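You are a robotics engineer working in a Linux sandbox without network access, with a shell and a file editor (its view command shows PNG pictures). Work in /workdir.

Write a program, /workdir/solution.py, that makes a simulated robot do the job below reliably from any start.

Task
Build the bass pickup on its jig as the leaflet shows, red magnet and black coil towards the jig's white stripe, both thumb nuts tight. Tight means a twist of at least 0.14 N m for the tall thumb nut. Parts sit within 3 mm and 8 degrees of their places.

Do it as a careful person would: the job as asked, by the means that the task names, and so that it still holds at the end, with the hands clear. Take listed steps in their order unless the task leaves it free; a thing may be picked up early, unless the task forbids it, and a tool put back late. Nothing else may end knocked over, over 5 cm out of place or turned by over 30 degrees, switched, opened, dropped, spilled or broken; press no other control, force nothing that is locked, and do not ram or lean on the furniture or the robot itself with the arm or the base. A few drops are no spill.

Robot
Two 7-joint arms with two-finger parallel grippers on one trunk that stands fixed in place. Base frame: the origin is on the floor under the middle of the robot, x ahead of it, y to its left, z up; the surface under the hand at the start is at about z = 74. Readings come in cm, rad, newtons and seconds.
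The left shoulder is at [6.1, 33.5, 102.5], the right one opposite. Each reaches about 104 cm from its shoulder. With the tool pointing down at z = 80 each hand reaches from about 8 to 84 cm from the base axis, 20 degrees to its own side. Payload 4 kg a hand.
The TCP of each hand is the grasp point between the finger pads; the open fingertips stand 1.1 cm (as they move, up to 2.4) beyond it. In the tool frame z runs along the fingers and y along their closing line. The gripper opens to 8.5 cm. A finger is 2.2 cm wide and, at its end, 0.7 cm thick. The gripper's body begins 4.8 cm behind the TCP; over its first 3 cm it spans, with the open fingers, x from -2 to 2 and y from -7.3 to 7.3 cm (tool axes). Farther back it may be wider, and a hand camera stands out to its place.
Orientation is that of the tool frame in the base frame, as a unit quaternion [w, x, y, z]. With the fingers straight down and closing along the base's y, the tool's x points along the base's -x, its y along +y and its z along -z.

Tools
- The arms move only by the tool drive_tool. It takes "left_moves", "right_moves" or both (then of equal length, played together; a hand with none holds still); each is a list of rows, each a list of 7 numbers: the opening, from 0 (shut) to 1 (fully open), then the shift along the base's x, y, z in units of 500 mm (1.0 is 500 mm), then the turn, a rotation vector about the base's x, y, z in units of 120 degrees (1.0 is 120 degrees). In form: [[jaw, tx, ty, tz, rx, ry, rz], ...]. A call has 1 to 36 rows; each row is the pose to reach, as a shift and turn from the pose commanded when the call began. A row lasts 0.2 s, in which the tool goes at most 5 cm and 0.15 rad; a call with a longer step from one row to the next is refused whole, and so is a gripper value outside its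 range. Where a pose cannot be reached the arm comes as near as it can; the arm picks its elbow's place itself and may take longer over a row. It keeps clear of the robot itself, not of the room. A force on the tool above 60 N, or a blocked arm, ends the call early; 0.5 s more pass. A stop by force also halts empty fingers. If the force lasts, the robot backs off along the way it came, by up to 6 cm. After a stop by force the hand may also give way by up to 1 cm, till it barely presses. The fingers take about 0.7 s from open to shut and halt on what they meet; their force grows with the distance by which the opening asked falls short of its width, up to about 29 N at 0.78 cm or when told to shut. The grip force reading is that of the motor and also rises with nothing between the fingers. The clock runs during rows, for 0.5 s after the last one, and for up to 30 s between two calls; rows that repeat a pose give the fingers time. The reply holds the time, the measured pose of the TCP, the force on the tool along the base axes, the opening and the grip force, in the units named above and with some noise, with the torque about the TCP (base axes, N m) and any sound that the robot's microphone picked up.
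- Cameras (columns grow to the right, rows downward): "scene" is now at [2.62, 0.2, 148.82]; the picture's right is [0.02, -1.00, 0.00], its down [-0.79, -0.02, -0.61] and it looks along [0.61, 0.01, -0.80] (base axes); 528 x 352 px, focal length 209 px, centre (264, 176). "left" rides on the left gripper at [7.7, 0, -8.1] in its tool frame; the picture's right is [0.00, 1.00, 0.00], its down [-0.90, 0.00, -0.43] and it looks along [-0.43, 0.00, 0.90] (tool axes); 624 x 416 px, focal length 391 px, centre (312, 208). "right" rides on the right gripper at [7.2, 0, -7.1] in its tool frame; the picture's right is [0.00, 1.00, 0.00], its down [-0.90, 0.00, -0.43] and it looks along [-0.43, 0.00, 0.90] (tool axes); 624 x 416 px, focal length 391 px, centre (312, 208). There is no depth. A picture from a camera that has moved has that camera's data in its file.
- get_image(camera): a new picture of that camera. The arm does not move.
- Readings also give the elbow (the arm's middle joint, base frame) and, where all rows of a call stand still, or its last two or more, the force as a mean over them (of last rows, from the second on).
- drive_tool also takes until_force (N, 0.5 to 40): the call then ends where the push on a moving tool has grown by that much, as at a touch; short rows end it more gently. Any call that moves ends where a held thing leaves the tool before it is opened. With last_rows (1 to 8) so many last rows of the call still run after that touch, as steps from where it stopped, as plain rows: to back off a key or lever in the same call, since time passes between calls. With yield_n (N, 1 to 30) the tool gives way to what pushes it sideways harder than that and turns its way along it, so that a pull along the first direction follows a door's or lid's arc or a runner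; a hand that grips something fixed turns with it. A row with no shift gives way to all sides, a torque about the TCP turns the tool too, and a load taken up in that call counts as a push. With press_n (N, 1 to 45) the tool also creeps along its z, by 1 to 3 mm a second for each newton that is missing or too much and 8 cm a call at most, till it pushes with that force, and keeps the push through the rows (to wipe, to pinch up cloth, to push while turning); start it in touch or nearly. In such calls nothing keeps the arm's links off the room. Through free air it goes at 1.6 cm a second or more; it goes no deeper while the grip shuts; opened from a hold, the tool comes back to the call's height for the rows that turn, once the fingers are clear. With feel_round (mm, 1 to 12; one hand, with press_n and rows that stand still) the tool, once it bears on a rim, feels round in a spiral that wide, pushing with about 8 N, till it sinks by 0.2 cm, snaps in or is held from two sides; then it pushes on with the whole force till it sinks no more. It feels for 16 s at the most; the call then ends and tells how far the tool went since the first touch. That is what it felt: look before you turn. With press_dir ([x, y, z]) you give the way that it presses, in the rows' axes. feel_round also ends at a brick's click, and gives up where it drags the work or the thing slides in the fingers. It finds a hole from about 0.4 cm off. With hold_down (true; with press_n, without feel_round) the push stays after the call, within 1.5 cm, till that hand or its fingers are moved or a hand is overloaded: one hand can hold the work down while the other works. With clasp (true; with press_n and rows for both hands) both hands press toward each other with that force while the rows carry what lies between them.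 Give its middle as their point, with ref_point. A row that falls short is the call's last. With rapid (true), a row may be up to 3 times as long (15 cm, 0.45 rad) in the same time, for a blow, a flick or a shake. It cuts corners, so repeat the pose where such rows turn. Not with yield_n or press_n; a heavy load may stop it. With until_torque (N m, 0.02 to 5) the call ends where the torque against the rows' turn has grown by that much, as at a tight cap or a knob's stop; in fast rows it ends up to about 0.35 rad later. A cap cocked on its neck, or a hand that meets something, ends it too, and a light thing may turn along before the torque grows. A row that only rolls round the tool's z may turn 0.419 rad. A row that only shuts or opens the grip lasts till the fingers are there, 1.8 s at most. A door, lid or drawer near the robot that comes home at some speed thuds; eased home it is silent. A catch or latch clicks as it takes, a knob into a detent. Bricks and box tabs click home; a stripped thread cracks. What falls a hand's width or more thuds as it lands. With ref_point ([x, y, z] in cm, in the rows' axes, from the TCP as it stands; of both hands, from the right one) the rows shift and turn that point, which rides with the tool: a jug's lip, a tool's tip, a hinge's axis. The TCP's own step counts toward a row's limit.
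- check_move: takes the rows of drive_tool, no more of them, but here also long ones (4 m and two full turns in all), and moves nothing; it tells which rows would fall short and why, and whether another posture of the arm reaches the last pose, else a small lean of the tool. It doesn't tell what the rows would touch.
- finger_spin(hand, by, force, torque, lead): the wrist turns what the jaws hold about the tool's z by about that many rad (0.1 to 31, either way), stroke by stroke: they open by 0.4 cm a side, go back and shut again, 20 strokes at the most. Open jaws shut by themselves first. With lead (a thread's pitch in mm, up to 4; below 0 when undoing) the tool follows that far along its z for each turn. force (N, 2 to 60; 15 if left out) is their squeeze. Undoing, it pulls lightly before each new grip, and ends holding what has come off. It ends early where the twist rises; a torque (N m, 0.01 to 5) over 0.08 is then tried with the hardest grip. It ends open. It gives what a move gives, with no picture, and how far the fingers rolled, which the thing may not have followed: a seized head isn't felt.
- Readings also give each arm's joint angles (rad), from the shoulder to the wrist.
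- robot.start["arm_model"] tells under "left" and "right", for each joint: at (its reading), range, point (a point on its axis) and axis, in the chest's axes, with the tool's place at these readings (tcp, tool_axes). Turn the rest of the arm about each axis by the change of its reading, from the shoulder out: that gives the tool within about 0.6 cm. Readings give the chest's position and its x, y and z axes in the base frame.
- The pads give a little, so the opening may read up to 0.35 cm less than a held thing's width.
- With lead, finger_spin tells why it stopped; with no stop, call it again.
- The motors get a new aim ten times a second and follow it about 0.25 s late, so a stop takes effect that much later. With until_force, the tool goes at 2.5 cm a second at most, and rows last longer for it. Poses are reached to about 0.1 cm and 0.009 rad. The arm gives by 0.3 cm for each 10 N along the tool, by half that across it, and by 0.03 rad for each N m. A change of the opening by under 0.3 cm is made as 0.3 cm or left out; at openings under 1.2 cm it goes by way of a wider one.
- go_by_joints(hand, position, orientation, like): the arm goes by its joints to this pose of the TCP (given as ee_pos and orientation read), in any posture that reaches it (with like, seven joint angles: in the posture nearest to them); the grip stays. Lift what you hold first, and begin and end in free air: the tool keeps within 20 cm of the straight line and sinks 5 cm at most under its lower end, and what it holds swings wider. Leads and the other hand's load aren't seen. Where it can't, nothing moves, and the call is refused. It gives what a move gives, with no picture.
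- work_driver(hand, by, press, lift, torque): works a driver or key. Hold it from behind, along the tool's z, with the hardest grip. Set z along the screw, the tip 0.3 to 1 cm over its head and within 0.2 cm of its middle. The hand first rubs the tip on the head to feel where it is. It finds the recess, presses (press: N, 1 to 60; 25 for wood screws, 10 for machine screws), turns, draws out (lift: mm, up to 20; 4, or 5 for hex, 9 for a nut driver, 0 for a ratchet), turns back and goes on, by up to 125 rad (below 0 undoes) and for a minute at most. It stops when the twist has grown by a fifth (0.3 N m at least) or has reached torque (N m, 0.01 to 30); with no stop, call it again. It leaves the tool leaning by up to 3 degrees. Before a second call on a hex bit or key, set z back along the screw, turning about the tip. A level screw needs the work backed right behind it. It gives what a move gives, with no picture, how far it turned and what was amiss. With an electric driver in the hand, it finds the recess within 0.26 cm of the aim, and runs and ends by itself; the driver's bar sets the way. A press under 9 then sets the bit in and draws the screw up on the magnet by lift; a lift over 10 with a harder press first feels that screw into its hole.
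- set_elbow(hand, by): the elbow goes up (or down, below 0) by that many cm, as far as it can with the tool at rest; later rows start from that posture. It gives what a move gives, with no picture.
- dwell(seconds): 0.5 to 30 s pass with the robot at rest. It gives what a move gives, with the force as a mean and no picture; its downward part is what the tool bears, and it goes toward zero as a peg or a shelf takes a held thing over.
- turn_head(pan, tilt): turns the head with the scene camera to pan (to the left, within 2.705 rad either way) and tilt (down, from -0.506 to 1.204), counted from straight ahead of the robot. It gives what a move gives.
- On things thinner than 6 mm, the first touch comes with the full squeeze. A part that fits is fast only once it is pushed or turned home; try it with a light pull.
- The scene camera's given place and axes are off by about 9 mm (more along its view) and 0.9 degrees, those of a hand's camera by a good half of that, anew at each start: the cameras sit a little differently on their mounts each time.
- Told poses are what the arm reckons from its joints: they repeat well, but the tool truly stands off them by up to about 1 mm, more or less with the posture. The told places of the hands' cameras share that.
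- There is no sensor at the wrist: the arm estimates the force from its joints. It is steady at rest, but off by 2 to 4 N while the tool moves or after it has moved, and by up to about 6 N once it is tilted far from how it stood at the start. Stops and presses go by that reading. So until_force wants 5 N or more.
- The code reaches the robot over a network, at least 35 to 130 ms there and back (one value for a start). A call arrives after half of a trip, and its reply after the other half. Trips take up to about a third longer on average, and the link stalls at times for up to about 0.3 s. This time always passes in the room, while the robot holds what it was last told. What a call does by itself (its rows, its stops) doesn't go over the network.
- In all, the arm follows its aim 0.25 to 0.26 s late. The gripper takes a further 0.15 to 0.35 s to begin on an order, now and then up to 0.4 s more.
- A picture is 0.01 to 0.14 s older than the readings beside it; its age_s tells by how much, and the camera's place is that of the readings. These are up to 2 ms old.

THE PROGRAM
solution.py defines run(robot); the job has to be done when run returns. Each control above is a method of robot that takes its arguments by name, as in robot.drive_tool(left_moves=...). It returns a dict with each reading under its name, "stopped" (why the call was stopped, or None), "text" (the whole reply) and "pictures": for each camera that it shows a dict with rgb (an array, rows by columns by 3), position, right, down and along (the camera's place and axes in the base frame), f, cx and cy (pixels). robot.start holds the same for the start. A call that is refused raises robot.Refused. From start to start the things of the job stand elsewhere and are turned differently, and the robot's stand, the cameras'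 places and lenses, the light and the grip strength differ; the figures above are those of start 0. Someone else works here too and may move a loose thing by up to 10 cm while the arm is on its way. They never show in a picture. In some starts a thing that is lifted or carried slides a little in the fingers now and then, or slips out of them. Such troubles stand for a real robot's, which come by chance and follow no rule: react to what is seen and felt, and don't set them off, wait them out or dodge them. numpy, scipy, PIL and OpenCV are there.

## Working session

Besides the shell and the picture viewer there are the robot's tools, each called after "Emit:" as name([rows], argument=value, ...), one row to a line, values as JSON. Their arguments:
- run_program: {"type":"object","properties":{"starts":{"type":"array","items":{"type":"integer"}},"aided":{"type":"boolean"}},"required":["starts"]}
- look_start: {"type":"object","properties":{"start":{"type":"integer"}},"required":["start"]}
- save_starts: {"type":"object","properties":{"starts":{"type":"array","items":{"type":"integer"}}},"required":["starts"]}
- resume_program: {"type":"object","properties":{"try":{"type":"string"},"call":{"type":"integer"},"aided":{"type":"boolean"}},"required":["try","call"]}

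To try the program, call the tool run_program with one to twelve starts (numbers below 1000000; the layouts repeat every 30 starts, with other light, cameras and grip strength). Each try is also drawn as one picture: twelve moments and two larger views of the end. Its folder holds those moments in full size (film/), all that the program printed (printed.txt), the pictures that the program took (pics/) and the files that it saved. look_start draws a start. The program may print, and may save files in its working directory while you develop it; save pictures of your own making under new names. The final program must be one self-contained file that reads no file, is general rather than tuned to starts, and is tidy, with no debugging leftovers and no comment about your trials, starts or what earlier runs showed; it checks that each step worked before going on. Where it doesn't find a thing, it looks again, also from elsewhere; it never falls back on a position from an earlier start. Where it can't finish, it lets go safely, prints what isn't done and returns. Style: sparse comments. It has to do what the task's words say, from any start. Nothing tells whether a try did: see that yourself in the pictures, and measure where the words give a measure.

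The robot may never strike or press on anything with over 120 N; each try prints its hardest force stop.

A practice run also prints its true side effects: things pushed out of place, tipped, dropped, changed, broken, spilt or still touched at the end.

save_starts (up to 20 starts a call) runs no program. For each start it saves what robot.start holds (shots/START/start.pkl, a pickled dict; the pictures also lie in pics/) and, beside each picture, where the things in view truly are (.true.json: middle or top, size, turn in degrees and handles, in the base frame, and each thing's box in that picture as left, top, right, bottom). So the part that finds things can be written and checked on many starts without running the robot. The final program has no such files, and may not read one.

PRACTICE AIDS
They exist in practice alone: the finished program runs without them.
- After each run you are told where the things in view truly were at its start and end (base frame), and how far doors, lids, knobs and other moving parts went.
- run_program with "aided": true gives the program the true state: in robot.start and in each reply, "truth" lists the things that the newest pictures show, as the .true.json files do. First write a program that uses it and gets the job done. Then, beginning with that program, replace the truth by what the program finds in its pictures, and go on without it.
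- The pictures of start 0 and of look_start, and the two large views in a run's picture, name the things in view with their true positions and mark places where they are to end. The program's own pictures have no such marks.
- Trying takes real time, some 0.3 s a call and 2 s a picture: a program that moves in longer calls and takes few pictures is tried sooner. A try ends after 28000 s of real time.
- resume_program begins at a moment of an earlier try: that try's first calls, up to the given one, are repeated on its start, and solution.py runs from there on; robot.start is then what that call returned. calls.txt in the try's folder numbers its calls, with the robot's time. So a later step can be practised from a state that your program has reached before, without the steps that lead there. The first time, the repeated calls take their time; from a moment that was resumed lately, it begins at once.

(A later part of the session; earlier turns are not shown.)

```bash
cd /workdir; cat dev/p7_plan.py
```

```text
# ---------------------------------------------------------------- what is on the table

class Room:
    """What is known of the table and of everything on it."""

    def __init__(self):
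        self.table = TABLE
        self.boards, self.furniture = Shape(), Shape()
        self.jig = None
        self.trays, self.things, self.phantoms = [], [], []

    def loose(self, kind=None):
        return [thing for thing in self.things if thing.seat is None and kind in (None, thing.kind)]

    def missing(self, kind):
        return kind.count - sum(thing.kind is kind for thing in self.things)

    def forget(self, thing):
        if thing in self.things:
            self.things.remove(thing)
        if thing.seat is not None:
            thing.seat.thing = None

    def solids(self, without=(), loose=True, furniture=True):
        s = self.furniture.grown(0) if furniture else Shape()
        for thing in self.things + [self.jig] * (self.jig is not None):
            if thing not in without and (loose or thing.seat is not None):
                s.add(thing.lie.shape, thing.pose, edges=False)
        return s

    def support(self, points):
        """The heights of the table, boards and work under points."""
        return np.maximum(self.boards.heights(points, self.table), self.solids(furniture=False, loose=False).heights(points, 0))

    def settled(self, lie, t):
        """The pose in which a thing would come to rest at this place."""
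        level = flat(*t[:2, 3], 0, yaw_of(t))
        ground = self.support(apply(level, lie.sole))
        under = ground - lie.sole[:, 2] + lie.sole[:, 2].min()
        if np.ptp(ground) < 0.05 or lie.round:
            return shifted(level, under.max() * Z)
        rolling = (0, 0) if lie.rolls else (-0.6, 0.6)
        z, a, b = optimize.linprog([1, *lie.middle[:2]], -np.column_stack([np.ones(len(under)), lie.sole[:, :2]]), -under,
                                   bounds=[(None, None), (-0.6, 0.6), rolling]).x
        return level @ pose(z * Z, frame((-a, -b, 1), X))

    def refine(self, thing, views, sigmas=MEDIUM, instead_of=None):
        """Fits a loose thing to the views, resting on its support if that fits as well as any other pose."""
        lie, screen = thing.lie, self.solids([thing, instead_of])
        views = [view for view in views if view.shows(thing.outline).mean() > 0.35]
        leaning = 0.003 if thing.pose[2, 2] > 0.99 else 0.15
        turns = np.array((leaning, leaning, 0.003) if lie.round else (0.003 if lie.rolls else 0.2, 0.2, 0.1))
        result = fit(lie.look, thing.pose, views, turned_doubt(thing.pose, (0.5, 0.5, 0.5), turns), sigmas, screen)
        rest = self.settled(lie, result.pose)
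        level = angle_between(rest[:3, 2], Z) < 0.01
        if level:
            doubt = turned_doubt(rest, (0.3, 0.3, 0.02), np.minimum(turns, (0.002, 0.002, 1)))
        else:
            doubt = turned_doubt(rest, (0.3, 0.3, 0.06), np.minimum(turns, (0.04, 0.04, 1)))
        resting = fit(lie.look, rest, views, doubt, FINE, screen)
        sunk = apply(result.pose, lie.middle)[2] < apply(rest, lie.middle)[2] and rest[2, 3] < self.table + BOARD + 0.1 and level
        if resting.score > result.score - ((0.15 if lie.radius > 3 else 1) if sunk else 0.08 if lie.rolls else 0.04):
            result = resting
        thing.pose = result.pose
        thing.score = self.evidence(thing, views, instead_of) * min(1.0, result.seen / 1.2)
        return thing

    def locate(self, thing, views, sigmas=COARSE):
        """Refines a thing from its pose, and in doubt from those for which that is easily mistaken."""
        lie = thing.lie
        best = self.refine(Thing(thing.kind, lie, thing.pose), views, sigmas, thing)
        for _ in range(0 if lie.round else 3):
            t, starts = best.pose, []
            for way in (-1, 1):
                if lie.rolls:
                    starts += [self.settled(lie, t @ pose(0.4 * way * X)), self.settled(lie, t) @ pose(0.4 * Z, turn(0.35 * way * Y))]
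                else:
                    starts.append(t @ pose(way * PITCH * X))
                    starts += [t @ pose(rotation=turn(way * tilt)) for tilt in (0.14 * X, 0.3 * X, 0.08 * Y) if best.score < 0.6]
            rival = max((self.refine(Thing(thing.kind, lie, start), views, sigmas, thing) for start in starts), key=lambda rival: rival.score)
            if rival.score < best.score + 0.015:
                break
            best = rival
        thing.pose, thing.score = best.pose, best.score
        return thing

    def evidence(self, thing, views, instead_of=None):
        """How well the views bear out all four sides of a thing, by edges that no other thing explains."""
        known, screen = Shape(), self.solids([thing, instead_of])
        for other in self.trays + self.things + [self.jig]:
            if other not in (thing, instead_of) and np.linalg.norm(other.position - thing.position) < other.lie.radius + thing.lie.radius + 4:
                known.add(other.lie.shape, other.pose)
        sums = np.zeros((3, 4))
        for view in views:
            _, uv, normal, _ = edge_samples(view, thing.lie.look, thing.pose, screen)
            if len(uv) < 4:
                continue
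            _, known_uv, known_normal, _ = edge_samples(view, known, np.eye(4))
            apart = uv[:, None] - known_uv
            own = ~((np.abs((apart * known_normal).sum(2)) < 2.5) & (np.abs(normal @ known_normal.T) > 0.85)
                    & (np.linalg.norm(apart, axis=2) < 0.4 * view.f / np.linalg.norm(thing.position - view.camera[:3, 3]))).any(1)
            middle, end = view.pixels(apply(thing.pose, thing.lie.middle + np.array([0 * X, Z if thing.lie.round else X])))
            out = normal * np.sign(((uv - middle) * normal).sum(1, keepdims=True))
            side = np.round((np.arctan2(*out.T) - np.arctan2(*(end - middle))) / (np.pi / 2)).astype(int) % 4
            sums += [np.bincount(side, weights, 4) for weights in (own * match_edges(view, uv, normal, 1.0)[2], own, 0.6 + 0 * own)]
        counts = sums[1:].max(0) + 1
        return np.exp(np.log(0.02 + (sums[0] + 0.18 * (counts - sums[1])) / counts).mean())

    def crowded(self, thing):
        """Whether a thing would take up the room of another, or lie sunk in the table."""
        points = np.vstack([thing.outline, apply(thing.pose, thing.lie.face - 0.2 * Z)])
        others = self.solids([thing]).add(self.boards, np.eye(4), edges=False)
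        sunk = (np.minimum(others.distance(points), points[:, 2] - self.table) < -0.2).mean()
        return sunk > 0.12 or (others.distance(apply(thing.pose, thing.lie.core)) < 0).mean() > 0.4

    def on_jig(self, point):
        return (np.abs(apply(inv(self.jig.pose), point))[:2] < (8.5, 4)).all()

    def on_bolt(self, point):
        return np.linalg.norm(np.abs(apply(inv(self.jig.pose), point))[:2] - (BOLT, 0)) < 1.2

    def sight(self, thing, views):
        """In how many of the views a thing would show, counting parts of it."""
        face, screen = apply(thing.pose, thing.lie.face), self.solids([thing])
        return sum((view.shows(face) & ~screen.hides(face, view.camera[:3, 3], 0.03)).mean() for view in views)

    def candidates(self, kind, views, near=None, reach=30.0):
        """Things of a kind that the views show and that are not known yet, the surest first."""
        found = []
        for lie in kind.lies[:1 if kind in (RED, BLUE) else 2]:
            if not lie.rolls and any(thing.score > 0.5 for thing in found):
                break
            charts = [Chart(view, self.table + 0.3 + lie.top, near, reach) for view in views]
            tried = []
            for _, chart, point, yaw in scan(charts, lie, 2 + 2 * kind.count, 0.2, lie.colour or kind.colour)[:8 + 8 * kind.count]:
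                if any(np.linalg.norm(point - other) < 0.6 and abs(wrap(yaw - way, 2 * np.pi / len(lie.twins))) < 0.3
                       for other, way in tried):
                    continue
                tried.append((point, yaw))
                eye, heights = chart.view.camera[:3, 3], self.table + np.arange(5, -0.1, -0.1)
                ray = eye + (point - eye) * (heights[:, None] + lie.top - eye[2]) / (point[2] - eye[2])
                point = ray[np.argmax(self.support(ray) > heights - 0.05)]
                thing = Thing(kind, lie, self.settled(lie, flat(*point, yaw)))
                if self.solids().distance(point[None] - 0.1 * Z)[0] < -0.05 or self.on_bolt(point):
                    continue
                self.refine(thing, views, COARSE if lie.radius > 3 else MEDIUM)
                if colour_share(thing, views) > 0.3 and not self.crowded(thing) and not self.on_bolt(thing.position):
                    found.append(thing)
        return sorted(found, key=lambda thing: -thing.score)

    def accept(self, found, leniency):
        for thing in found:
            refuted = sum(other.kind is thing.kind and np.linalg.norm(other.position - thing.position) < 1.0 for other in self.phantoms)
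            least = 0.42 - leniency + 0.08 * refuted + 0.08 * (thing.lie.rolls and self.on_jig(thing.position))
            log("candidate", thing.kind.name, thing.kind.lies.index(thing.lie), thing.score, least, thing.position, quiet=thing.score < least - 0.1 or not self.missing(thing.kind) or self.crowded(thing))
            if self.missing(thing.kind) and thing.score > least and thing not in self.things and not self.crowded(thing):
                self.things.append(thing)

    def add_things(self, kind, views, near=None, reach=30.0, leniency=0.0):
        """Notes the missing things of a kind that the views show, with a second try at the doubtful ones."""
        if not views or not self.missing(kind):
            return
        found = self.candidates(kind, views, near, reach)
        if kind.count == 1 and found and found[0].score < 0.6:
            self.locate(found[0], views)
        self.accept(found, 0.0)
        closer, tried = [], []
        for guess in found:
            if self.missing(kind) and len(tried) < 4 and guess.score > 0.15 and guess not in self.things and not self.crowded(guess) \
                    and all(np.linalg.norm(guess.position - place) > 2.5 for place in tried):
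                tried.append(guess.position)
                closer += self.candidates(kind, views, guess.position, kind.lies[-1].radius + 2.5)
        self.accept(sorted(found + closer, key=lambda thing: -thing.score), leniency)

    def set_boards(self, trays):
        self.trays, self.boards = trays, Shape()
        for tray in trays:
            self.boards.add(tray.lie.shape, tray.pose, edges=False)

    def find_boards(self, views):
        trays = []
        for rim in Ground(views, self.table + BOARD).patches(wooden, 0.5):
            middle, size, degrees = cv2.minAreaRect(rim)
            if np.prod(size) > 200:
                best, lie = max(((fit(lie.shape, flat(*middle, self.table, np.radians(degrees + way)), views, LEVEL, COARSE), lie)
                                 for lie in TRAY.lies for way in range(0, 360, 90)), key=lambda pair: pair[0].score)
                log("board", best.pose[:2, 3], np.degrees(yaw_of(best.pose)), best.score)
                if best.score > 0.3:
                    trays.append(Thing(TRAY, lie, best.pose))
        self.set_boards(trays)

    def follow_boards(self, views):
        """Finds a board again that has been moved, and takes what lay on it along."""
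        screen = self.solids()
        for tray in self.trays:
            stayed = fit(tray.lie.shape, tray.pose, views, LEVEL, FINE, screen)
            log("board", tray.position, stayed.score, stayed.seen)
            if stayed.seen < 0.4 or stayed.score > 0.42:
                continue
            charts = [Chart(view, self.table + BOARD, tray.position, 26) for view in views]
            fits = [fit(tray.lie.shape, flat(*point[:2], self.table, yaw), views, LEVEL, COARSE)
                    for _, _, point, yaw in scan(charts, tray.lie, 3, 0.08, yaws=yaw_of(tray.pose) + np.arange(-0.3, 0.3, 0.025))
                    if np.linalg.norm(point - tray.position) < 12]
            best = max(fits, key=lambda result: result.score * min(result.seen, 1), default=stayed)
            log("board moved", best.pose[:2, 3], best.score, best.seen)
            if best.score > max(stayed.score + 0.1, 0.36):
                for thing in self.loose():
                    if tray.lie.shape.distance(apply(inv(tray.pose), thing.outline * (1, 1, 0) + (self.table + 0.4) * Z)).max() < 0:
                        thing.pose = best.pose @ inv(tray.pose) @ thing.pose
                tray.pose = best.pose
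        self.set_boards(self.trays)

    def find_furniture(self, views):
        """Finds the leaflets behind the work and the valve beside it, beyond which stands an amplifier."""
        ground, valve, fits = Ground(views, self.table), make_valve(), []
        known = self.solids().add(self.boards, np.eye(4), edges=False).distance(ground.points.reshape(-1, 3) + 0.4 * Z)
        for rim in ground.patches(covered, 0.7, known.reshape(ground.points.shape[:2]) > 1.6):
            middle = cv2.minAreaRect(rim)[0]
            if middle[0] < self.jig.position[0] + 15:
                fits.append(fit(valve, flat(*middle, self.table), views, LEVEL, COARSE))
                continue
            foot, length = front_edge(rim)
            if length > 8:
                card = Shape().solid(14, length, 0, 0, 30, (7, 0))
                self.furniture.add(card, foot @ pose(self.table * Z, turn(LEAFLET_LEAN * Y)), edges=False)
                log("leaflet", foot[:2, 3], np.degrees(yaw_of(foot)), length)
        best = max(fits, key=lambda result: result.score, default=None)
        if best is not None and best.score > 0.42:
            self.furniture.add(valve.grown(0.15).solid(23, 28, 0, 0, 18.5, (3, 21.5)), flat(*best.pose[:3, 3]), edges=False)
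            log("valve", best.pose[:2, 3], best.score)

    def find_all(self, views):
        self.find_boards(views)
        for kind in PARTS:
            if kind is RED:
                self.find_furniture(views)
            self.add_things(kind, views, leniency=0.1)

    def clearance(self, tool, gaps, solids):
        """How far the hand stays from the solids, and how far from the table and its boards."""
        beside = below = 2.0
        for gap in gaps:
            skin, room = hand_skin(round(gap, 1))
            points = apply(tool, skin)
            beside = min(beside, (solids.distance(points) - room).min())
            below = min(below, (np.minimum(points[:, 2] - self.table, self.boards.distance(points)) - room).min())
        return beside, below

    def free_for(self, hand, gap=None, margin=0.6):
        """A test of whether the hand, and what it holds, can pass through a pose."""
        load = hand.load
        solids = self.solids([load.thing] if load else [])

        def free(tool):
            if min(self.clearance(tool, [hand.gap if gap is None else gap], solids)) < margin:
                return False
            if load is None:
                return True
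            points = apply(tool @ load.pose, load.thing.lie.outline)
            return min(solids.distance(points).min(), self.boards.distance(points).min(),
                       points[:, 2].min() - self.table) >= margin

        return free


# ---------------------------------------------------------------- planning

class Load:
    """A thing in the fingers, with its pose in the tool's frame."""

    def __init__(self, thing, t, width):
        self.thing, self.pose, self.width = thing, t, width
        self.taken, self.score = t, 1.0

    @property
    def tool(self):
        return inv(self.pose)


class Plan:
    """Taking a thing to a goal: to a seat if one is named, else to a bare place, where it then has the given lie.

    If level is set, the thing is not lifted but slid from that pose.
    """

    def __init__(self, thing, cost, hand, hold, twin, opening, goal, drop):
        self.thing, self.cost, self.hand, self.hold, self.twin = thing, cost, hand, hold, twin
        self.opening, self.goal, self.drop = opening, goal, drop
        self.seat, self.lie, self.level = None, thing.lie, None

    @property
    def grasp(self):
        return (self.thing.pose if self.level is None else self.level) @ self.twin @ self.hold.tool


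def cheapest(options, rate):
    """The best of (least cost, option) pairs. rate gives (further cost, detail), or None for a useless option."""
    best = None
    for least, option in sorted(options, key=lambda pair: pair[0]):
        if best is not None and best[0] <= least + 0.05:
            break
        rated = rate(option)
        if rated is not None and (best is None or least + rated[0] < best[0]):
            best = least + rated[0], option, rated[1]
    return best


def twist(hand, tool):
    """The cost of having the camera anywhere but on the far side of the hand."""
    outward = (tool[:3, 3] - hand.arm.shoulder)[:2]
    return 0.05 * angle_between(outward, np.cross(tool[:3, 1], -Z)[:2]) ** 2


def in_range(hand, tool):
    return (tool[2, 2] < -0.5 and hand.sign * tool[1, 3] > -27
            and np.linalg.norm(apply(tool, hand.arm.wrist) - hand.arm.shoulder) < hand.arm.span)


def workable(hand, tool):
    """The cost of a pose that the hand is to come to from above, by posture and past failures, or None."""
    posture = hand.arm.posture(tool) if in_range(hand, tool) else None
    if posture is None or hand.arm.posture(shifted(tool, 5 * Z)) is None:
        return None
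    steps = [difference(tool, failed) for failed in hand.failures if np.linalg.norm(tool[:3, 3] - failed[:3, 3]) < 3]
    return posture[1] + sum(0.2 + 0.6 * (np.linalg.norm(step[3:]) < 0.3) for step in steps)


class Planner:
    def __init__(self, room, hands):
        self.room, self.hands = room, hands

    def best_pick(self, hand, thing, hold, solids):
        def rate(twin):
            tool = thing.pose @ twin @ hold.tool
            if not in_range(hand, tool):
                return None
            best = None
            for side, extra in ((0.3, 0.8), (0.5, 0.3), (0.9, 0)):
                opening = min(hold.width + 2 * side, FULL_GAP)
                beside, below = self.room.clearance(tool, (opening, hold.width) if best is None else (opening,), solids)
                if beside < 0.05 or below < -0.03:
                    break
                cost = extra + 3 * max(0, 0.5 - beside)
                best = (cost, opening) if best is None or cost < best[0] else best
            strain = best and workable(hand, tool)
            return None if strain is None else (strain + best[0], best[1])

        return cheapest([(twist(hand, thing.pose @ twin @ hold.tool), twin) for twin in thing.lie.twins], rate)

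    def least_drop(self, tool, width, highest, solids):
        """How far above a pose the fingers have room to let go, or None."""
        def has_room(drop):
            beside, below = self.room.clearance(shifted(tool, drop * Z), (width + RELEASE, width), solids)
            return beside > 0.08 and below > 0.05

        if has_room(0):
            return 0.0
        if not highest or not has_room(highest):
            return None
        drops = np.linspace(0, highest, int(highest * 10) + 1)
        return drops[bisect.bisect_left(drops, True, 1, len(drops) - 1, key=has_room)]

    def best_place(self, hand, hold, goals, highest, solids):
        def rate(goal):
            strain = workable(hand, goal @ hold.tool)
            drop = None if strain is None else self.least_drop(goal @ hold.tool, hold.width, highest, solids)
            return None if drop is None else (strain + drop, drop)

        return cheapest([(cost + twist(hand, goal @ hold.tool), goal) for cost, goal in goals], rate)

    def plan(self, thing, options, goals, highest, loose=True):
        """The best way to take a thing to one of the (cost, pose) goals, or None."""
        solids = self.room.solids([thing], loose)

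        def rate(option):
            hand, hold = option
            pick = self.best_pick(hand, thing, hold, solids)
            place = pick and self.best_place(hand, hold, goals, highest, solids)
            return place and (pick[0] + place[0], (*pick[1:], *place[1:]))

        best = cheapest([(hold.cost + 0.4 * (hand.side == "left"), (hand, hold)) for hand in self.hands for hold in options], rate)
        return best and Plan(thing, best[0], *best[1], *best[2])

    def free_spots(self, thing, avoid=None, count=6):
        """(cost, pose) of bare places within easy reach of the right hand."""
        room = self.room
        solids = room.solids([thing]).add(room.boards, np.eye(4), edges=False)
        grid = np.array(list(itertools.product(np.arange(36, 68, 2.0), np.arange(-58, 16, 2.0), [room.table + 0.4])))
        space = solids.distance(grid, 16.0) - thing.lie.radius
        if avoid is not None:
            space = np.minimum(space, np.linalg.norm(grid - avoid, axis=1) - thing.lie.radius - 4)
        reach = np.linalg.norm((grid - self.hands[1].arm.shoulder)[:, :2], axis=1)
        costs = 0.25 * np.maximum(0, 6 - space) + 0.1 * np.maximum(0, np.abs(reach - 47) - 10)
        costs += 0.02 * sum(np.linalg.norm(grid - other.position, axis=1) for other in (thing, room.jig))
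        chosen = []
        for i in np.argsort(costs):
            if len(chosen) < count and space[i] > 2.0 and reach[i] < 64 and all(np.linalg.norm(grid[i] - grid[k]) > 7 for k in chosen):
                chosen.append(i)
        return [(costs[i], flat(*grid[i, :2], room.table, yaw)) for i in chosen for yaw in np.arange(8) * np.pi / 4]

    def to_seat(self, thing, seat, loose=True):
        plan = self.plan(thing, thing.lie.holds, seat.goals(), thing.kind.drop, loose)
        if plan is not None:
            plan.seat = seat
        return plan

    def upright(self, thing, loose=True):
        """Stands a lying thing up on a bare place."""
        goals = [(cost, spot @ thing.lie.tipped @ inv(thing.lie.rest)) for cost, spot in self.free_spots(thing)]
        plan = self.plan(thing, thing.lie.turning_holds, goals, 0 if thing.lie.rolls else 0.2, loose)
        if plan is not None:
            plan.lie = thing.kind.upright
        return plan

    def aside(self, thing, avoid, loose=True):
        """Lays a thing on a bare place, turned so that the right hand can go on with it."""
        hold, solids = (thing.lie.turning_holds or thing.lie.holds)[0], self.room.solids([thing])
        goals = []
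        for cost, spot in self.free_spots(thing, avoid):
            onward = self.best_pick(self.hands[1], Thing(thing.kind, thing.lie, spot), hold, solids) if thing.lie.turning_holds else (0,)
            if onward is not None:
                goals.append((cost + onward[0], spot))
        return self.plan(thing, thing.lie.holds + thing.lie.spare_holds, goals, 0.3, loose)

    def slide(self, thing, sure=True):
        """Slides a thing that no hold fits to a place where one does, or if not sure, just somewhere else."""
        room, lie = self.room, thing.lie
        solids = room.solids([thing])
        level = flat(*thing.position[:2], apply(thing.pose, lie.middle)[2] - lie.middle[2], yaw_of(thing.pose))

        def gaps(move, share):
            points = apply(nudged(thing.pose, share * move), np.vstack([lie.outline, lie.core]))
            return np.array([solids.distance(points).min(), room.boards.distance(points + 0.15 * Z).min()])

        def rate(move):
            blocked = np.mean([(gaps(move, share) < np.minimum(gaps(move, 0), 0.3) - 0.06).any() for share in np.linspace(0.1, 1, 10)])
            if sure and blocked:
                return None
            goal = nudged(level, move)
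            there = Thing(thing.kind, lie, room.settled(lie, goal))
            pick = cheapest([(hold.cost, (hand, there, hold, solids)) for hand in self.hands for hold in lie.holds[::4] + lie.spare_holds[::3]],
                            lambda option: self.best_pick(*option)) or (None if sure else (8,))
            press = pick and cheapest([(hold.cost + twist(hand, level @ twin @ hold.tool), (hand, hold, twin))
                                       for hand in self.hands for hold in lie.presses for twin in lie.twins],
                                      lambda option: self.rate_press(*option, (level, nudged(level, move / 2), goal), solids))
            return press and (0.5 * pick[0] + press[0] + 4 * blocked, (*press[1], press[1][1].width, goal, 0.0))

        moves = [(0.2 * length + abs(angle), np.array([length * np.cos(way), length * np.sin(way), 0, 0, 0, angle]))
                 for length in (3, 6) for way in yaw_of(level) + np.arange(8) * np.pi / 4
                 for angle in ((0, 0.6, -0.6) if sure and not lie.rolls else (0,))]
        best = cheapest(moves, rate) if lie.presses else None
        plan = best and Plan(thing, best[0], *best[2])
        if plan:
            plan.level = level
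        return plan

    def rate_press(self, hand, hold, twin, poses, solids):
        strains = [workable(hand, t @ twin @ hold.tool) for t in poses]
        if None in strains or any(self.room.clearance(t @ twin @ hold.tool, [hold.width], solids)[0] < 0.15 for t in poses):
            return None
        return max(strains), None

    def in_the_way(self, plan):
        """The other loose things that the hand would meet."""
        poses = (plan.grasp, plan.opening), (shifted(plan.goal, plan.drop * Z) @ plan.hold.tool, plan.hold.width + RELEASE)
        return [other for other in self.room.loose() if other is not plan.thing and any(
            self.room.clearance(tool, (gap, plan.hold.width), Shape().add(other.lie.shape, other.pose, edges=False))[0] < 0.1
            for tool, gap in poses)]

    def covering(self, seat):
        """The loose things of other kinds that lie on a seat or in the way down to it."""
        column = Shape()
        for height in np.arange(0, seat.kind.entry + 2):
            column.add(seat.kind.upright.shape, shifted(seat.pose, height * Z), edges=False)
        return [other for other in self.room.loose() if column.distance(other.outline).min() < 0.3
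                and not (other.kind is seat.kind and other.kind.count == 1)]

    def next_move(self, seat):
        """The plan that fills a seat, or else one that prepares for it, or at least shifts the part."""
        plan = self.direct_move(seat)
        if plan is None and [thing for thing in self.room.loose() if thing.change_lie()]:
            plan = self.direct_move(seat)
        shoves = (self.slide(thing, False) for thing in self.covering(seat) or self.room.loose(seat.kind))
        return plan or next(filter(None, shoves), None)

    def direct_move(self, seat):
        stuck = [thing for thing in self.room.loose(seat.kind) if seat.misses % 3 == 2 and self.room.on_jig(thing.position)]
        if plan := self.clear(stuck, seat.position):
            return plan
        covering = self.covering(seat)
        things = [thing for thing in self.room.loose(seat.kind) if thing in covering or not covering]
        if covering and not things:
            return self.clear(covering, seat.position)
        things.sort(key=lambda thing: np.linalg.norm(thing.position - seat.position))
        standing = [thing for thing in things if thing.lie is seat.kind.upright and len(covering) < 2]
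        lying = [thing for thing in things if thing.lie is not seat.kind.upright]
        best = None
        for plans in ((self.to_seat(thing, seat) for thing in standing), (self.upright(thing) for thing in lying)):
            for plan in filter(None, plans):
                best = plan if best is None or plan.cost < best.cost else best
                if best.cost < 1.0:
                    break
            if best is not None and best.cost < 2.5:
                return best
        if best is not None:
            detour = self.aside(best.thing, best.thing.position)
            return detour if detour and detour.cost + 1.5 + best.thing.moves < best.cost else best
        for thing in things:
            wish = self.to_seat(thing, seat, False) if thing in standing else None
            plan = wish and self.clear(self.in_the_way(wish), thing.position, 0) or self.clear([thing], seat.position)
            if plan is not None:
                return plan
        return None

    def clear(self, things, avoid, depth=1):
        """A plan that moves one of the things away, or first what hems it in."""
        for thing in things:
            plan = thing.lie.rolls and self.upright(thing) or self.aside(thing, avoid)
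            if plan:
                return plan
        for thing in things if depth else ():
            wish = self.aside(thing, avoid, False)
            plan = wish and self.clear(self.in_the_way(wish), thing.position, depth - 1) or self.slide(thing)
            if plan:
                return plan
        return None
```

```bash
cd /workdir; cat dev/p8_job.py | head -330
```

```text
# ---------------------------------------------------------------- the job

TOUCH = 6.5
TIGHT, TWIST = 0.14, 0.25
RUN = THREAD_START - THREAD_END


class Job:
    def __init__(self, robot):
        self.robot = robot
        self.hands = self.left, self.right = [Hand(robot, side) for side in SIDES]
        self.room = Room()
        self.planner = Planner(self.room, self.hands)
        self.out = list(self.hands)
        self.seats, self.tight = [], set()
        self.doubts, self.last_seen = [], {}

    def park(self, hand):
        if hand in self.out:
            hand.travel(upright((30, 38 * hand.sign, TABLE + 26), np.pi), self.room.free_for(hand, FULL_GAP), FULL_GAP)
            self.out.remove(hand)

    def go(self, hand, target, gap=None):
        self.park(self.left if hand is self.right else self.right)
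        self.out = [hand]
        hand.travel(target, self.room.free_for(hand, gap), gap)

    # ------------------------------------------------------------ looking

    def view_of(self, hand, point, distance, ways):
        """A picture of a point from the first of the (yaw, slant) ways that the arm can take, or None."""
        free = self.room.free_for(hand, FULL_GAP, 1.5)
        for yaw, slant in ways:
            target = hand.aimed(np.asarray(point, float), distance, np.radians(yaw), slant)
            posture = hand.arm.posture(target)
            if posture is not None and posture[1] < 0.8 and free(target):
                try:
                    self.go(hand, target, FULL_GAP)
                except Trouble as trouble:
                    log("no view", trouble)
                    continue
                return hand.look()
        return None

    def views_round(self, point, distance, count=3):
        """Pictures of a point from different sides."""
        views = []
        for hand in sorted(self.hands, key=lambda hand: hand not in self.out):
            inward = np.degrees(np.arctan2(*(hand.arm.shoulder - point)[1::-1]))
            for yaws, slants in (((65, 45, 90), (0.45, 0.25, 0)), ((-65, -45, -90), (0.45, 0.25, 0)), ((0, 25, -25), (0.1, -0.2, -0.45))):
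                if len(views) < count:
                    view = self.view_of(hand, point, distance, [(inward + yaw, slant) for slant in slants for yaw in yaws])
                    views += [view] * (view is not None)
            if len(views) >= 2:
                break
        return views

    def sweep(self, hand, places, distance, yaw=180):
        ways = [(yaw, 0), (yaw, -0.2), (yaw - 30, 0), (yaw + 30, 0), (180, -0.45)]
        views = [self.view_of(hand, (x, y, self.room.table), distance, ways) for x, y in places]
        return [view for view in views if view is not None]

    def survey(self, shift):
        """Finds the jig, how the cameras sit, and all that lies on the table."""
        room, views = self.room, []
        for hand, ys in ((self.left, (22, 0)), (self.right, (-44, -22))):
            places = [(x + shift, y - shift) for y, way in zip(ys, (1, -1)) for x in (38, 51, 64, 76)[::way]]
            own = self.sweep(hand, places, 34)
            hand.grey = table_colour(own)
            views += own
        found = spot_jig([Chart(view, TABLE + JIG_HEIGHT) for view in views], 10)
        if found is None or found.score < 0.4:
            raise Trouble("the jig is not in sight")
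        jig = flat(*found.pose[:2, 3], TABLE + JIG_HEIGHT, yaw_of(found.pose))
        room.jig = Thing(JIG, JIG.upright, jig)
        for hand in self.hands:
            own = [view for view in views if view.hand is hand and view.shows(room.jig.outline).mean() > 0.6]
            for yaws, slants in (((180, 150, 210), (0.3, 0.15, 0)), ((90, 120), (0.6, 0.45, 0.3, 0.15, 0)),
                                 ((270, 300, 240), (0.6, 0.75, 0.45, 0.3))):
                own.append(self.view_of(hand, jig[:3, 3], 22 + abs(shift), itertools.product(yaws, slants)))
            room.jig.pose = calibrate(hand, [view for view in own if view is not None], jig)
        room.table = room.jig.position[2] - JIG_HEIGHT
        seats = {JIG: Seat(JIG, None, room.jig.pose)}
        seats[JIG].fill(room.jig, room.jig.pose)
        for kind, base, place in LEAFLET:
            seats[kind] = Seat(kind, seats[base], room.jig.pose @ pose(place))
            self.seats.append(seats[kind])
        room.find_all(views)
        log("surveyed", room.jig.position, survey=(self, views))

    def look_again(self, point):
        """Brings what is known of the things round a point up to date."""
        room = self.room
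        point = np.array([*point[:2], room.table + 1])
        views = self.views_round(point, 27)
        room.follow_boards(views)
        for thing in room.loose():
            if room.sight(thing, views) > 1.5 and room.locate(thing, views, MEDIUM).score < 0.25:
                log("gone", thing.kind.name, thing.score, thing.position)
                self.lose(thing)
        waiting = [seat for seat in self.seats if seat.thing is None]
        for seat in waiting:
            if seat.kind is waiting[0].kind and room.missing(seat.kind):
                result = self.sits(seat, views)[1]
                if result.score > 0.3 and colour_share(Thing(seat.kind, seat.kind.upright, result.pose), views) > 0.3:
                    self.check(seat)
        for kind in PARTS:
            room.add_things(kind, views, point, 20, 0.06)
        placed = [seat for seat in self.seats if seat.thing is not None]
        for seat in placed if not any(map(room.missing, PARTS)) else ():
            if seat.kind.lies is placed[-1].kind.lies and room.sight(seat.thing, views) > 1.5:
                if not self.sits(seat, views)[0] and not self.check(seat):
                    room.add_things(seat.kind, views, point, 20, 0.06)
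        log("looked again", point, [room.missing(kind) for kind in PARTS], views=views, items=[(thing.lie.shape, thing.pose) for thing in room.loose()])

    def lose(self, thing, where=None):
        self.room.forget(thing)
        self.tight.discard(thing.seat)
        self.last_seen[thing.kind] = thing.position if where is None else where

    def search(self, kind, round_number):
        """Goes over the whole table for a missing part, from where it was last seen, closer each round."""
        room = self.room
        start = self.last_seen.get(kind, room.jig.position)[:2]
        shift, yaw = ((0, 180), (5, 225), (-4, 135))[round_number % 3]
        places = sorted(itertools.product(np.arange(31, 90, 11) + shift, np.arange(-60, 36, 15) - shift),
                        key=lambda place: np.linalg.norm(place - start))
        views = []
        while places and not room.loose(kind):
            hand = self.left if places[0][1] > 0 else self.right
            batch = sorted([place for place in places if (place[1] > 0) == (hand is self.left)][:6])
            places = [place for place in places if place not in batch]
            views = views[-6:] + self.sweep(hand, batch, 28 - 2 * min(round_number, 2), yaw)
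            room.add_things(kind, views, leniency=0.04 * min(round_number + 1, 3))

    def sits(self, seat, views):
        """Whether the views show a seat's part in its place on the jig, and the fit."""
        room, lie, jig = self.room, seat.kind.upright, self.room.jig
        seen = fit(jig.lie.shape, jig.pose, views, (0.1, 0.1, 0.08, 0.002, 0.002, 0.004), MEDIUM, room.solids([jig], furniture=False))
        error = seen.pose @ inv(jig.pose) if seen.score > 0.3 else np.eye(4)
        start = error @ (seat.pose if seat.thing is None else seat.thing.pose)
        turns = (0.03, 0.03, 0.03) if lie.radius > 3 else (0.01, 0.01, 0.001)
        screen = Shape().add(room.solids([seat.thing], furniture=False), error, edges=False)
        result = fit(lie.shape, start, views, (0.12, 0.12, 0.25, *turns), MEDIUM, screen)
        shown = result.score > 0.42
        if seat.kind is POLE:
            shown = result.score > 0.3 and room.evidence(Thing(POLE, lie, result.pose), views, seat.thing) > 0.22
        result.pose = inv(error) @ result.pose
        off = np.linalg.norm((result.pose[:3, 3] - seat.position)[:2])
        heights = apply(result.pose, lie.outline)[:, 2] - apply(seat.pose, lie.outline)[:, 2]
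        skew = abs(wrap(yaw_of(result.pose) - yaw_of(seat.pose), np.pi)) * (lie.radius > 3)
        proud = 0.27 if seat.kind is not COVER else 0.2 if seat.misses < 4 else 0.35
        log("sits", seat.kind.name, result.score, result.seen, result.pose[:3, 3] - seat.position, heights.min(), heights.max(), skew, "jig", seen.score, difference(seen.pose, jig.pose)[:3])
        return shown and off < 0.25 and skew < 0.07 and heights.max() < proud and heights.min() > -0.27 - RUN * (seat.kind is NUT), result

    def views_over(self, hand, tool, *steps):
        """Pictures from over a tool pose, for each (rise, step aside, gap) for which there is room."""
        way = tool[:3, 1] * np.sign(tool[:3, 1] @ (hand.arm.shoulder - tool[:3, 3]))
        views = []
        for rise, aside, gap in steps:
            free = self.room.free_for(hand, gap, 0.6 if aside else 0.03)
            for extra, offset in itertools.product((0, 1.5, 3, -1.5), (aside, -aside, aside / 2)):
                target = shifted(tool, (rise + extra) * Z + offset * way)
                if free(target) and hand.arm.posture(target) is not None:
                    self.go(hand, target, gap)
                    views.append(hand.look())
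                    break
        return views

    def check(self, seat, hand=None):
        """Makes sure that a seat's part is home, by eye and in doubt by pressing on it, and notes how it is."""
        room, kind = self.room, seat.kind
        for pressed in (False, True):
            views = self.views_over(hand, hand.tool, (0, 0, FULL_GAP), (3, 6, FULL_GAP)) if hand else []
            if len(views) < 2:
                views += self.views_round(seat.position, 20, 2)
            home, result = self.sits(seat, views)
            log("check", home, views=views, items=[(seat.kind.upright.shape, result.pose, self.room.solids([seat.thing]))], truth=seat)
            offset = result.pose[:3, 3] - seat.position
            nearly = np.linalg.norm(offset[:2]) < 0.35 and result.pose[2, 2] > 0.98 and result.score > 0.2
            if home or pressed or not nearly or kind in (PLATE, NUT) or kind is POLE and (offset[2] < 0.2 or result.score < 0.4):
                break
            hand, height = self.press(seat)
            if abs(height) < 0.17 and kind not in (COVER, POLE):
                home = True
                break
        thing = seat.thing or Thing(kind, kind.upright, seat.pose)
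        self.lose(thing)
        if home:
            room.things.append(thing)
            seat.fill(thing, result.pose)
            return True
        seat.misses += 1
        starts = [result.pose]
        for lean, yaw in itertools.product((0.3, 0.6, 0.9), np.arange(8) * np.pi / 4) if kind.upright.round else ():
            starts.append(shifted(seat.pose, (kind.entry - 0.1) * Z) @ flat(0, 0, 0, yaw) @ pose(rotation=turn(lean * Y)))
        best = max((room.refine(Thing(kind, kind.upright, start), views) for start in starts), key=lambda rival: rival.score)
        log("not home", best.score, best.pose[:3, 3] - seat.position, best.pose[:3, 2])
        if best.score > 0.36:
            room.things.append(best)
        return False

    def inspect(self, plan):
        """Looks at a thing from close by. False if it does not lie quite as was thought."""
        room, thing, hand = self.room, plan.thing, plan.hand
        before = thing.pose
        views = self.views_over(hand, plan.grasp, (8, 6, FULL_GAP), (3.5, 0, plan.opening))
        if not views or np.linalg.norm((hand.tool[:3, 3] - plan.grasp[:3, 3])[:2]) > 0.6:
            raise Trouble(f"there is no room over the {thing.kind.name}")
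        last = room.evidence(room.locate(thing, views), views[-1:])
        log("inspect", thing.kind.name, [thing.score], last, difference(thing.pose, before), views=views, items=[(thing.lie.look, thing.pose)], truth=thing)
        if thing.score < 0.22 or last < 0.15:
            room.phantoms.append(Thing(thing.kind, thing.lie, before))
            self.lose(thing, before[:3, 3])
            raise Trouble(f"the {thing.kind.name} is not where it was seen")
        moved = difference(thing.pose, before)
        return np.linalg.norm(moved[:3]) < 0.5 and np.linalg.norm(moved[3:]) < 0.12

    # ------------------------------------------------------------ handling

    def pick(self, plan):
        thing, hand, hold, tool = plan.thing, plan.hand, plan.hold, plan.grasp
        up = way_out(tool)
        over = shifted(tool, min(thing.outline[:, 2].max() - thing.position[2] + 0.6, 3) * up)
        hand.drive(between(hand.tool, over, 0.5) + between(over, tool, 0.3), rest=2, until_force=TOUCH)
        log("descended", difference(hand.tool, tool), bool(hand.stopped), hand.gap)
        if hand.stopped and (hand.tool[:3, 3] - tool[:3, 3]) @ up > 0.2:
            raise Trouble(f"the fingers met something over the {thing.kind.name}")
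        if np.linalg.norm(difference(hand.tool, tool)[:3]) > 0.1 and not hand.stopped:
            hand.move(tool, until_force=TOUCH)
        hand.grip(0)
        log("gripped", hand.gap, hold.width, hand.reading["gripper_force"], hand.reading["force"])
        if not max(hold.width - 0.4, hold.width / 2) < hand.gap < hold.width + 0.3:
            hand.grip(plan.opening)
            raise Trouble(f"the fingers missed the {thing.kind.name}")
        if thing.lie in MAGNET_LIES and hold.width < 2 and not self.gauge(hand, thing):
            hand.grip(plan.opening)
            hand.move(over, shift=0.5)
            return False
        thing.pose = thing.pose @ plan.twin
        slack = apply(inv(hand.tool), tool[:3, 3]) * (1, 0, 1)
        hand.load = Load(thing, shifted(inv(hold.tool), slack), hand.gap)
        hand.carry(between(hand.tool, shifted(hand.tool, 1.2 * up), 0.4) + [shifted(hand.tool, 2.0 * up)])
        return True

    @staticmethod
    def gauge(hand, magnet):
        """Tells by its width whether a magnet lies flat or on its side. False if that is not as was thought."""
        gaps = []
        for _ in range(4):
            hand.grip(0)
            gaps.append(hand.gap)
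        log("gauged", gaps)
        before, magnet.lie = magnet.lie, MAGNET_LIES[0 if np.mean(gaps) > 1.045 else 1]
        return magnet.lie is before

    def slide(self, plan):
        hand, over = plan.hand, shifted(plan.grasp, 1.2 * Z)
        hand.drive(between(hand.tool, over, 0.5) + between(over, shifted(plan.grasp, -0.7 * Z), 0.15), until_force=TOUCH)
        log("touched", bool(hand.stopped), difference(hand.tool, plan.grasp))
        end = plan.goal @ plan.twin @ plan.hold.tool
        hand.drive(between(hand.tool, pose((*end[:2, 3], hand.tool[2, 3]), end[:3, :3]), 0.25, 0.03), press_n=8, press_dir=[0, 0, -1])
        log("slid", hand.stopped, difference(hand.tool, end), hand.reading["force"])
        hand.move(shifted(hand.tool, 4 * Z), shift=0.8)
        self.lose(plan.thing, plan.goal[:3, 3])
        self.look_again(plan.goal[:3, 3])

    @staticmethod
    def see_load(hand, view, wide):
        """Finds how the load sits in the fingers, in which it may have slid."""
        load, shape = hand.load, hand.load.thing.lie.shape
        held, pads = view.tool @ load.pose, view.tool @ pose((tip(load.width) - 0.5) * Z)
        ray = unit(held[:3, 3] - view.camera[:3, 3])
        end_on = load.thing.lie.round and abs(ray @ held[:3, 2]) > 0.75
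        if end_on:
            # A round part seen end-on does not show its depth, so one that has slid has to be taken anew.
            held, shifts, turns = view.tool @ load.taken, (0.07, 0.05, 0.07), (0.01, 0.015, 0.01)
            slides = [shifted(held, d * np.cross(ray, view.tool[:3, 1])) for d in (-0.8, -0.5, -0.25, 0.25, 0.5, 0.8)]
        else:
            shifts, turns = ((0.25, 0.06, 0.15), (0.012, 0.08, 0.012)) if wide else ((0.12, 0.05, 0.08), (0.008, 0.04, 0.008))
            turns = (0.05, turns[1], turns[1]) if load.thing.kind is PLATE else turns
            steps = [pose(d * axis) for d in (-0.7, 0.7) for axis in (X, Z)] + [pose(rotation=turn(a * Y)) for a in (-0.4, -0.2, 0.2, 0.4)]
            slides = [pads @ step @ inv(pads) @ held for step in steps]
        doubt, sigmas = turned_doubt(view.tool, shifts, turns), MEDIUM if end_on else COARSE
        best = fit(shape, held, [view], doubt, sigmas if wide else MEDIUM)
        for start in slides if wide or end_on or best.score < load.score - 0.1 else ():
            other = fit(shape, start, [view], doubt, sigmas)
            if other.score > best.score + 0.06 and other.seen > 0.7 * best.seen:
                best = other
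        log("load", best.score, best.seen, difference(inv(view.tool) @ best.pose, inv(view.tool) @ held), end_on)
        load.pose, load.score = inv(view.tool) @ best.pose, best.score
        if best.score < 0.3 or end_on and np.linalg.norm(best.pose[:3, 3] - held[:3, 3]) > 0.22:
            log("askew", views=[view], items=[(shape, best.pose)])
            raise Trouble(f"the {load.thing.kind.name} sits askew in the fingers")

    def see_base(self, hand, view, base):
        """How the thing that takes the load stands off its own seat, as this view shows it."""
        screen = self.room.solids([base, hand.load.thing], furniture=False)
        screen.add(hand.load.thing.lie.shape, view.tool @ hand.load.pose, edges=False)
        result = fit(base.lie.shape, base.pose, [view], (0.15, 0.15, 0.03, 0.002, 0.002, 0.01), MEDIUM, screen)
        seat = base.seat.pose
        t = flat(*result.pose[:3, 3], yaw_of(seat) + wrap(yaw_of(result.pose) - yaw_of(seat), np.pi))
        log("base", result.score, result.seen, difference(t, seat), views=[view], items=[(hand.load.thing.lie.shape, view.tool @ hand.load.pose, None), (base.lie.shape, result.pose, screen)])
        return t @ inv(seat)

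    def align(self, plan):
        """Brings the load just over its seat, by what one picture shows of both, and returns the goal."""
        hand, load, kind = plan.hand, plan.hand.load, plan.thing.kind
        height = kind.entry + 1.2 + 0.08 * kind.upright.radius
        self.go(hand, shifted(plan.goal, height * Z) @ load.tool)
        for k in range(4):
            view = hand.look()
            self.see_load(hand, view, k == 0)
            goal = self.see_base(hand, view, plan.seat.base.thing) @ plan.goal
            error = difference(shifted(goal, height * Z), view.tool @ load.pose)
            log("error", error)
            if k and np.linalg.norm(error[:2]) < 0.07 and np.linalg.norm(error[3:]) * kind.upright.radius < 0.08:
                break
            level, height = shifted(goal, height * Z) @ load.tool, kind.entry + 0.3
            hand.carry(between(hand.tool, level, 0.3, 0.03) + between(level, shifted(goal, height * Z) @ load.tool, 0.3), until_force=TOUCH)
        return goal

    def insert(self, plan):
        hand, load, kind = plan.hand, plan.hand.load, plan.thing.kind

        def height():
            return (hand.tool @ load.pose)[2, 3] - goal[2, 3]
```

```bash
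cd /workdir; cat dev/p8_job.py | tail -n +331
```

```text
        for _ in range(1 if kind.upright.round else 3):
            goal = self.align(plan)
            drop = self.planner.least_drop(goal @ load.tool, load.width, kind.drop, self.room.solids([load.thing]))
            drop = plan.drop if drop is None else drop
            for feelings in range(3):
                hand.carry(between(hand.tool, shifted(goal, (drop or -0.15) * Z) @ load.tool, 0.1), until_force=TOUCH)
                log("descent", bool(hand.stopped), height(), drop, difference(goal, hand.tool @ load.pose)[[0, 1, 3, 4, 5]], hand.reading["force"])
                before = height()
                if before < max(drop + 0.2, kind.falls_home):
                    if kind is COVER and before > 0.08:
                        self.wiggle(hand)
                        log("wiggled", height(), difference(goal, hand.tool @ load.pose))
                    return
                if feelings == 2:
                    break
                hand.carry([hand.tool], press_n=8, feel_round=3, press_dir=[0, 0, -1])
                log("felt", hand.stopped, height(), difference(goal, hand.tool @ load.pose)[[0, 1, 3, 4, 5]])
                if height() > before - 0.12:
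                    break
                self.see_load(hand, hand.look(), False)
                goal = shifted(goal, ((hand.tool @ load.pose)[:3, 3] - goal[:3, 3]) * (1, 1, 0))
            hand.carry(between(hand.tool, shifted(hand.tool, (kind.entry + 1 - height()) * Z), 0.3))
        raise Trouble(f"the {kind.name} does not go into its place")

    @staticmethod
    def wiggle(hand):
        """Works a part down with a light push and small circles."""
        steps = [(0.12 * np.cos(a), 0.12 * np.sin(a), 0, 0, 0, 0.015 * np.sin(a / 3)) for a in np.arange(30) * np.pi / 5]
        hand.drive([nudged(hand.tool, np.array(step)) for step in steps] + [hand.tool], rest=2, press_n=12, press_dir=[0, 0, -1])

    @staticmethod
    def release(hand):
        load, hand.load, up = hand.load, None, way_out(hand.tool)
        hand.drive([hand.tool], load.width + RELEASE, rest=2)
        hand.drive(between(hand.tool, shifted(hand.tool, 2.5 * up), 0.5) + [shifted(hand.tool, 2.5 * up + 1.5 * Z)], rest=1)

    def set_down(self, hand, goal, drop, look):
        """Puts the load on the table. False if it met something on the way down."""
        load = hand.load
        self.go(hand, shifted(goal, (drop + 1.5) * Z) @ load.tool)
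        if look:
            view = hand.look()
            self.see_load(hand, view, True)
            log("held", views=[view], items=[(load.thing.lie.shape, view.tool @ load.pose)])
        level = shifted(goal, (drop + 1.5) * Z) @ load.tool
        hand.carry(between(hand.tool, level, 0.3, 0.03) + between(level, shifted(level, -1.1 * Z), 0.3), until_force=TOUCH)
        if not hand.stopped:
            hand.carry(between(hand.tool, shifted(goal, (drop - 0.03) * Z) @ load.tool, 0.08), until_force=TOUCH)
        height = (hand.tool @ load.pose)[2, 3] - goal[2, 3]
        log("set down", bool(hand.stopped), difference(goal, hand.tool @ load.pose), hand.reading["force"])
        load.thing.pose = self.room.settled(load.thing.lie, goal)
        self.release(hand)
        return height < drop + 0.4

    def reach_for(self, seat, hold, height):
        """A hand, and its pose, for a hold on a seated part that stands so much above its seat."""
        place = seat.pose if seat.thing is None else seat.thing.pose
        options = [(twist(hand, tool) + 0.6 * (hand is self.left), (hand, tool)) for hand in self.hands
                   for tool in (shifted(place @ twin @ hold, height * Z) for twin in seat.kind.upright.twins[::3] + [flat(0, 0, 0, np.pi)])]
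        best = cheapest(options, lambda option: (strain := workable(*option)) is not None and (strain, None) or None)
        if best is None:
            raise Trouble(f"no hand reaches the {seat.kind.name}")
        return best[1]

    def press(self, seat):
        """Presses a part home with shut fingers. Returns the hand, and how far the part still stands proud."""
        hand, tool = self.reach_for(seat, upright((0, 0, seat.kind.upright.top + tip(0)), 0), 0)
        self.go(hand, shifted(tool, 4.5 * Z), 0)
        hand.drive(between(hand.tool, shifted(tool, 1.5 * Z), 0.4) + between(shifted(tool, 1.5 * Z), shifted(tool, -0.6 * Z), 0.1),
                   until_force=10)
        log("pressed", seat.kind.name, hand.tool[2, 3] - tool[2, 3], bool(hand.stopped), hand.reading["force"])
        if hand.stopped and (hand.tool[2, 3] - tool[2, 3] > 0.15 or seat.kind is COVER):
            self.wiggle(hand)
            log("wiggled", hand.tool[2, 3] - tool[2, 3])
        height = hand.tool[2, 3] - tool[2, 3]
        hand.move(shifted(hand.tool, 4 * Z), shift=1.0)
        return hand, height

    def carry_out(self, plan):
        thing, hand = plan.thing, plan.hand
        log("PLAN", thing.kind.name, thing.position, "seat" if plan.seat else "slide" if plan.level is not None else "turn" if plan.lie is not thing.lie else "aside", hand.side, plan.cost, np.degrees(plan.hold.lean), plan.hold.width, plan.opening, plan.drop, state=self)
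        self.doubts = [thing.position]
        if not self.inspect(plan):
            return
        if plan.level is not None:
            self.slide(plan)
        elif self.pick(plan):
            (self.lay if plan.seat is None else self.fit_in)(plan)

    def attempt(self, plan):
        """Carries a plan out. If it fails, its poses count against them in later plans."""
        grasp = plan.grasp
        try:
            self.carry_out(plan)
        except Trouble:
            plan.hand.failures += [grasp] + [plan.goal @ plan.hold.tool] * plan.hand.holding()
            raise

    def lay(self, plan):
        thing, load, goal, turning = plan.thing, plan.hand.load, plan.goal, plan.lie is not plan.thing.lie
        if turning:
            load.pose = load.taken = load.pose @ thing.lie.rest
            goal, thing.pose, thing.lie = goal @ thing.lie.rest, thing.pose @ thing.lie.rest, plan.lie
        source, thing.moves = thing.position, thing.moves + 1
        self.doubts.append(goal[:3, 3])
        if not self.set_down(plan.hand, goal, plan.drop, turning):
            raise Trouble(f"the {thing.kind.name} met something as it was put down")
        if self.room.on_jig(source) and self.seats[0].thing is not None:
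            self.look_again(self.room.jig.position)

    def fit_in(self, plan):
        self.doubts = [plan.seat.position]
        self.insert(plan)
        plan.seat.fill(plan.thing, plan.goal)
        self.release(plan.hand)
        if not self.check(plan.seat, plan.hand):
            raise Trouble(f"the {plan.thing.kind.name} is not home")

    def empty_hand(self, hand):
        """Puts down what a hand still holds, or notes where it lost it, and backs off."""
        load = hand.load
        for attempt in range(3):
            if not hand.holding():
                break
            place = self.planner.best_place(hand, load, self.planner.free_spots(load.thing)[8 * attempt:] + [(9.0, load.thing.pose)],
                                            0.8, self.room.solids([load.thing]))
            with contextlib.suppress(Trouble):
                if place is not None:
                    self.set_down(hand, place[1], place[2] or -0.6, False)
                    self.doubts.append(load.thing.position)
                    return
        if hand.holding():
            hand.carry(between(hand.tool, shifted(hand.tool, (self.room.table - hand.tool[2, 3]) * Z), 0.3), until_force=TOUCH)
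        if load is not None:
            self.doubts = [(hand.tool @ load.pose)[:3, 3]]
            self.lose(load.thing, self.doubts[0])
            self.release(hand) if hand.holding() else None
            hand.load = None
        hand.move(shifted(hand.tool, 4 * Z), shift=0.8)

    def recover(self, trouble):
        print(f"{trouble}; looking again")
        for hand in self.out:
            self.empty_hand(hand)
        doubts, self.doubts = self.doubts, []
        for point in doubts:
            self.look_again(point)

    def fill_seats(self):
        searches = collections.Counter()
        while seat := next((seat for seat in self.seats if seat.thing is None), None):
            seat.tries += 1
            if seat.tries > 16:
                raise Trouble(f"the {seat.kind.name} could not be put in its place")
            try:
                plan = self.planner.next_move(seat)
                if plan is not None:
                    self.attempt(plan)
                elif self.room.loose(seat.kind):
                    self.doubts = [self.room.loose(seat.kind)[0].position]
                    self.room.phantoms.append(self.room.loose(seat.kind)[0])
                    self.lose(self.room.loose(seat.kind)[0])
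                    raise Trouble(f"there is no way to take the {seat.kind.name}")
                elif searches[seat] < 3:
                    self.search(seat.kind, searches[seat])
                    searches[seat] += 1
                else:
                    seat.tries = 99
            except Trouble as trouble:
                with contextlib.suppress(Trouble):
                    self.recover(trouble)

    def tighten(self, seat):
        """Runs a nut down its stud till the wrist feels the twist asked for."""
        hold, self.doubts = NUT.upright.holds[0], [seat.position]
        done = RUN if seat in self.tight else seat.position[2] - seat.thing.position[2]
        self.tight.discard(seat)
        for _ in range(7):
            hand, tool = self.reach_for(seat, hold.tool, 0)
            tool[2, 3] = seat.position[2] + hold.tool[2, 3] - min(done, RUN)
            if not hand.near(tool, 0.6, 4):
                self.go(hand, shifted(tool, 2.5 * Z), hold.width + 1.6)
            else:
                tool = pose(tool[:3, 3], upright((0, 0, 0), yaw_of(hand.tool) + np.pi)[:3, :3])
            hand.move(tool, shift=0.3, until_force=TOUCH)
            hand.move(tool, shift=0.3, until_force=TOUCH)
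            reply = self.robot.finger_spin(hand=hand.side, by=20, force=15, torque=TWIST, lead=10 * THREAD_PITCH)
            hand.note(reply)
            hand.jaw = hand.gap / FULL_GAP
            done += THREAD_PITCH * reply["fingers rolled"] / (2 * np.pi)
            log("spun", reply["fingers rolled"], hand.stopped, done, difference(hand.tool, tool), hand.gap, hand.text[hand.text.index("strokes"):])
            slipping = re.search(r"at about ([\d.]+) N m", hand.stopped or "")
            firm = "torque asked" in (hand.stopped or "") or slipping and float(slipping[1]) > 1.3 * TIGHT
            if firm:
                break
        hand.move(shifted(hand.tool, 4 * Z), shift=0.5)
        seat.thing.pose[2, 3] = seat.position[2] - min(done, RUN)
        home, result = self.sits(seat, self.views_over(hand, hand.tool, (0, 0, FULL_GAP), (3, 6, FULL_GAP)))
        log("tightened", firm, home, result.pose[2, 3] - seat.position[2], truth=seat)
        if not firm and result.pose[2, 3] > seat.position[2] - 0.1:
            self.lose(seat.thing)
            self.room.things.append(Thing(NUT, NUT.upright, result.pose))
        if not (firm and home):
            raise Trouble("a thumb nut does not come tight")
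        seat.thing.pose[2, 3] = seat.position[2] - RUN
        self.tight.add(seat)

    def build(self):
        for shift in (0, -4, 4):
            try:
                self.survey(shift)
                break
            except Trouble as trouble:
                print(f"{trouble}; looking again")
                self.room.jig = None
        else:
            raise Trouble("the jig was not found")
        first, second = self.seats[-2:]
        for _ in range(4):
            self.fill_seats()
            try:
                for seat in (first, second, first):
                    self.tighten(seat)
                return
            except Trouble as trouble:
                with contextlib.suppress(Trouble):
                    self.recover(trouble)


def run(robot):
    job = Job(robot)
    try:
        job.build()
    except (Trouble, robot.Refused) as trouble:
        print(f"Stopped: {trouble}")
    for hand in list(job.out):
        with contextlib.suppress(Trouble, robot.Refused):
            if hand.load is not None:
                job.empty_hand(hand)
            job.park(hand)
    undone = [f"{seat.kind.name} not in place" for seat in job.seats if seat.thing is None]
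    undone += ["thumb nut not tight" for seat in job.seats[-2:] if seat not in job.tight]
    print("Not done: " + ", ".join(undone or ["the whole job"]) if undone or not job.seats else "The pickup is built.")
```

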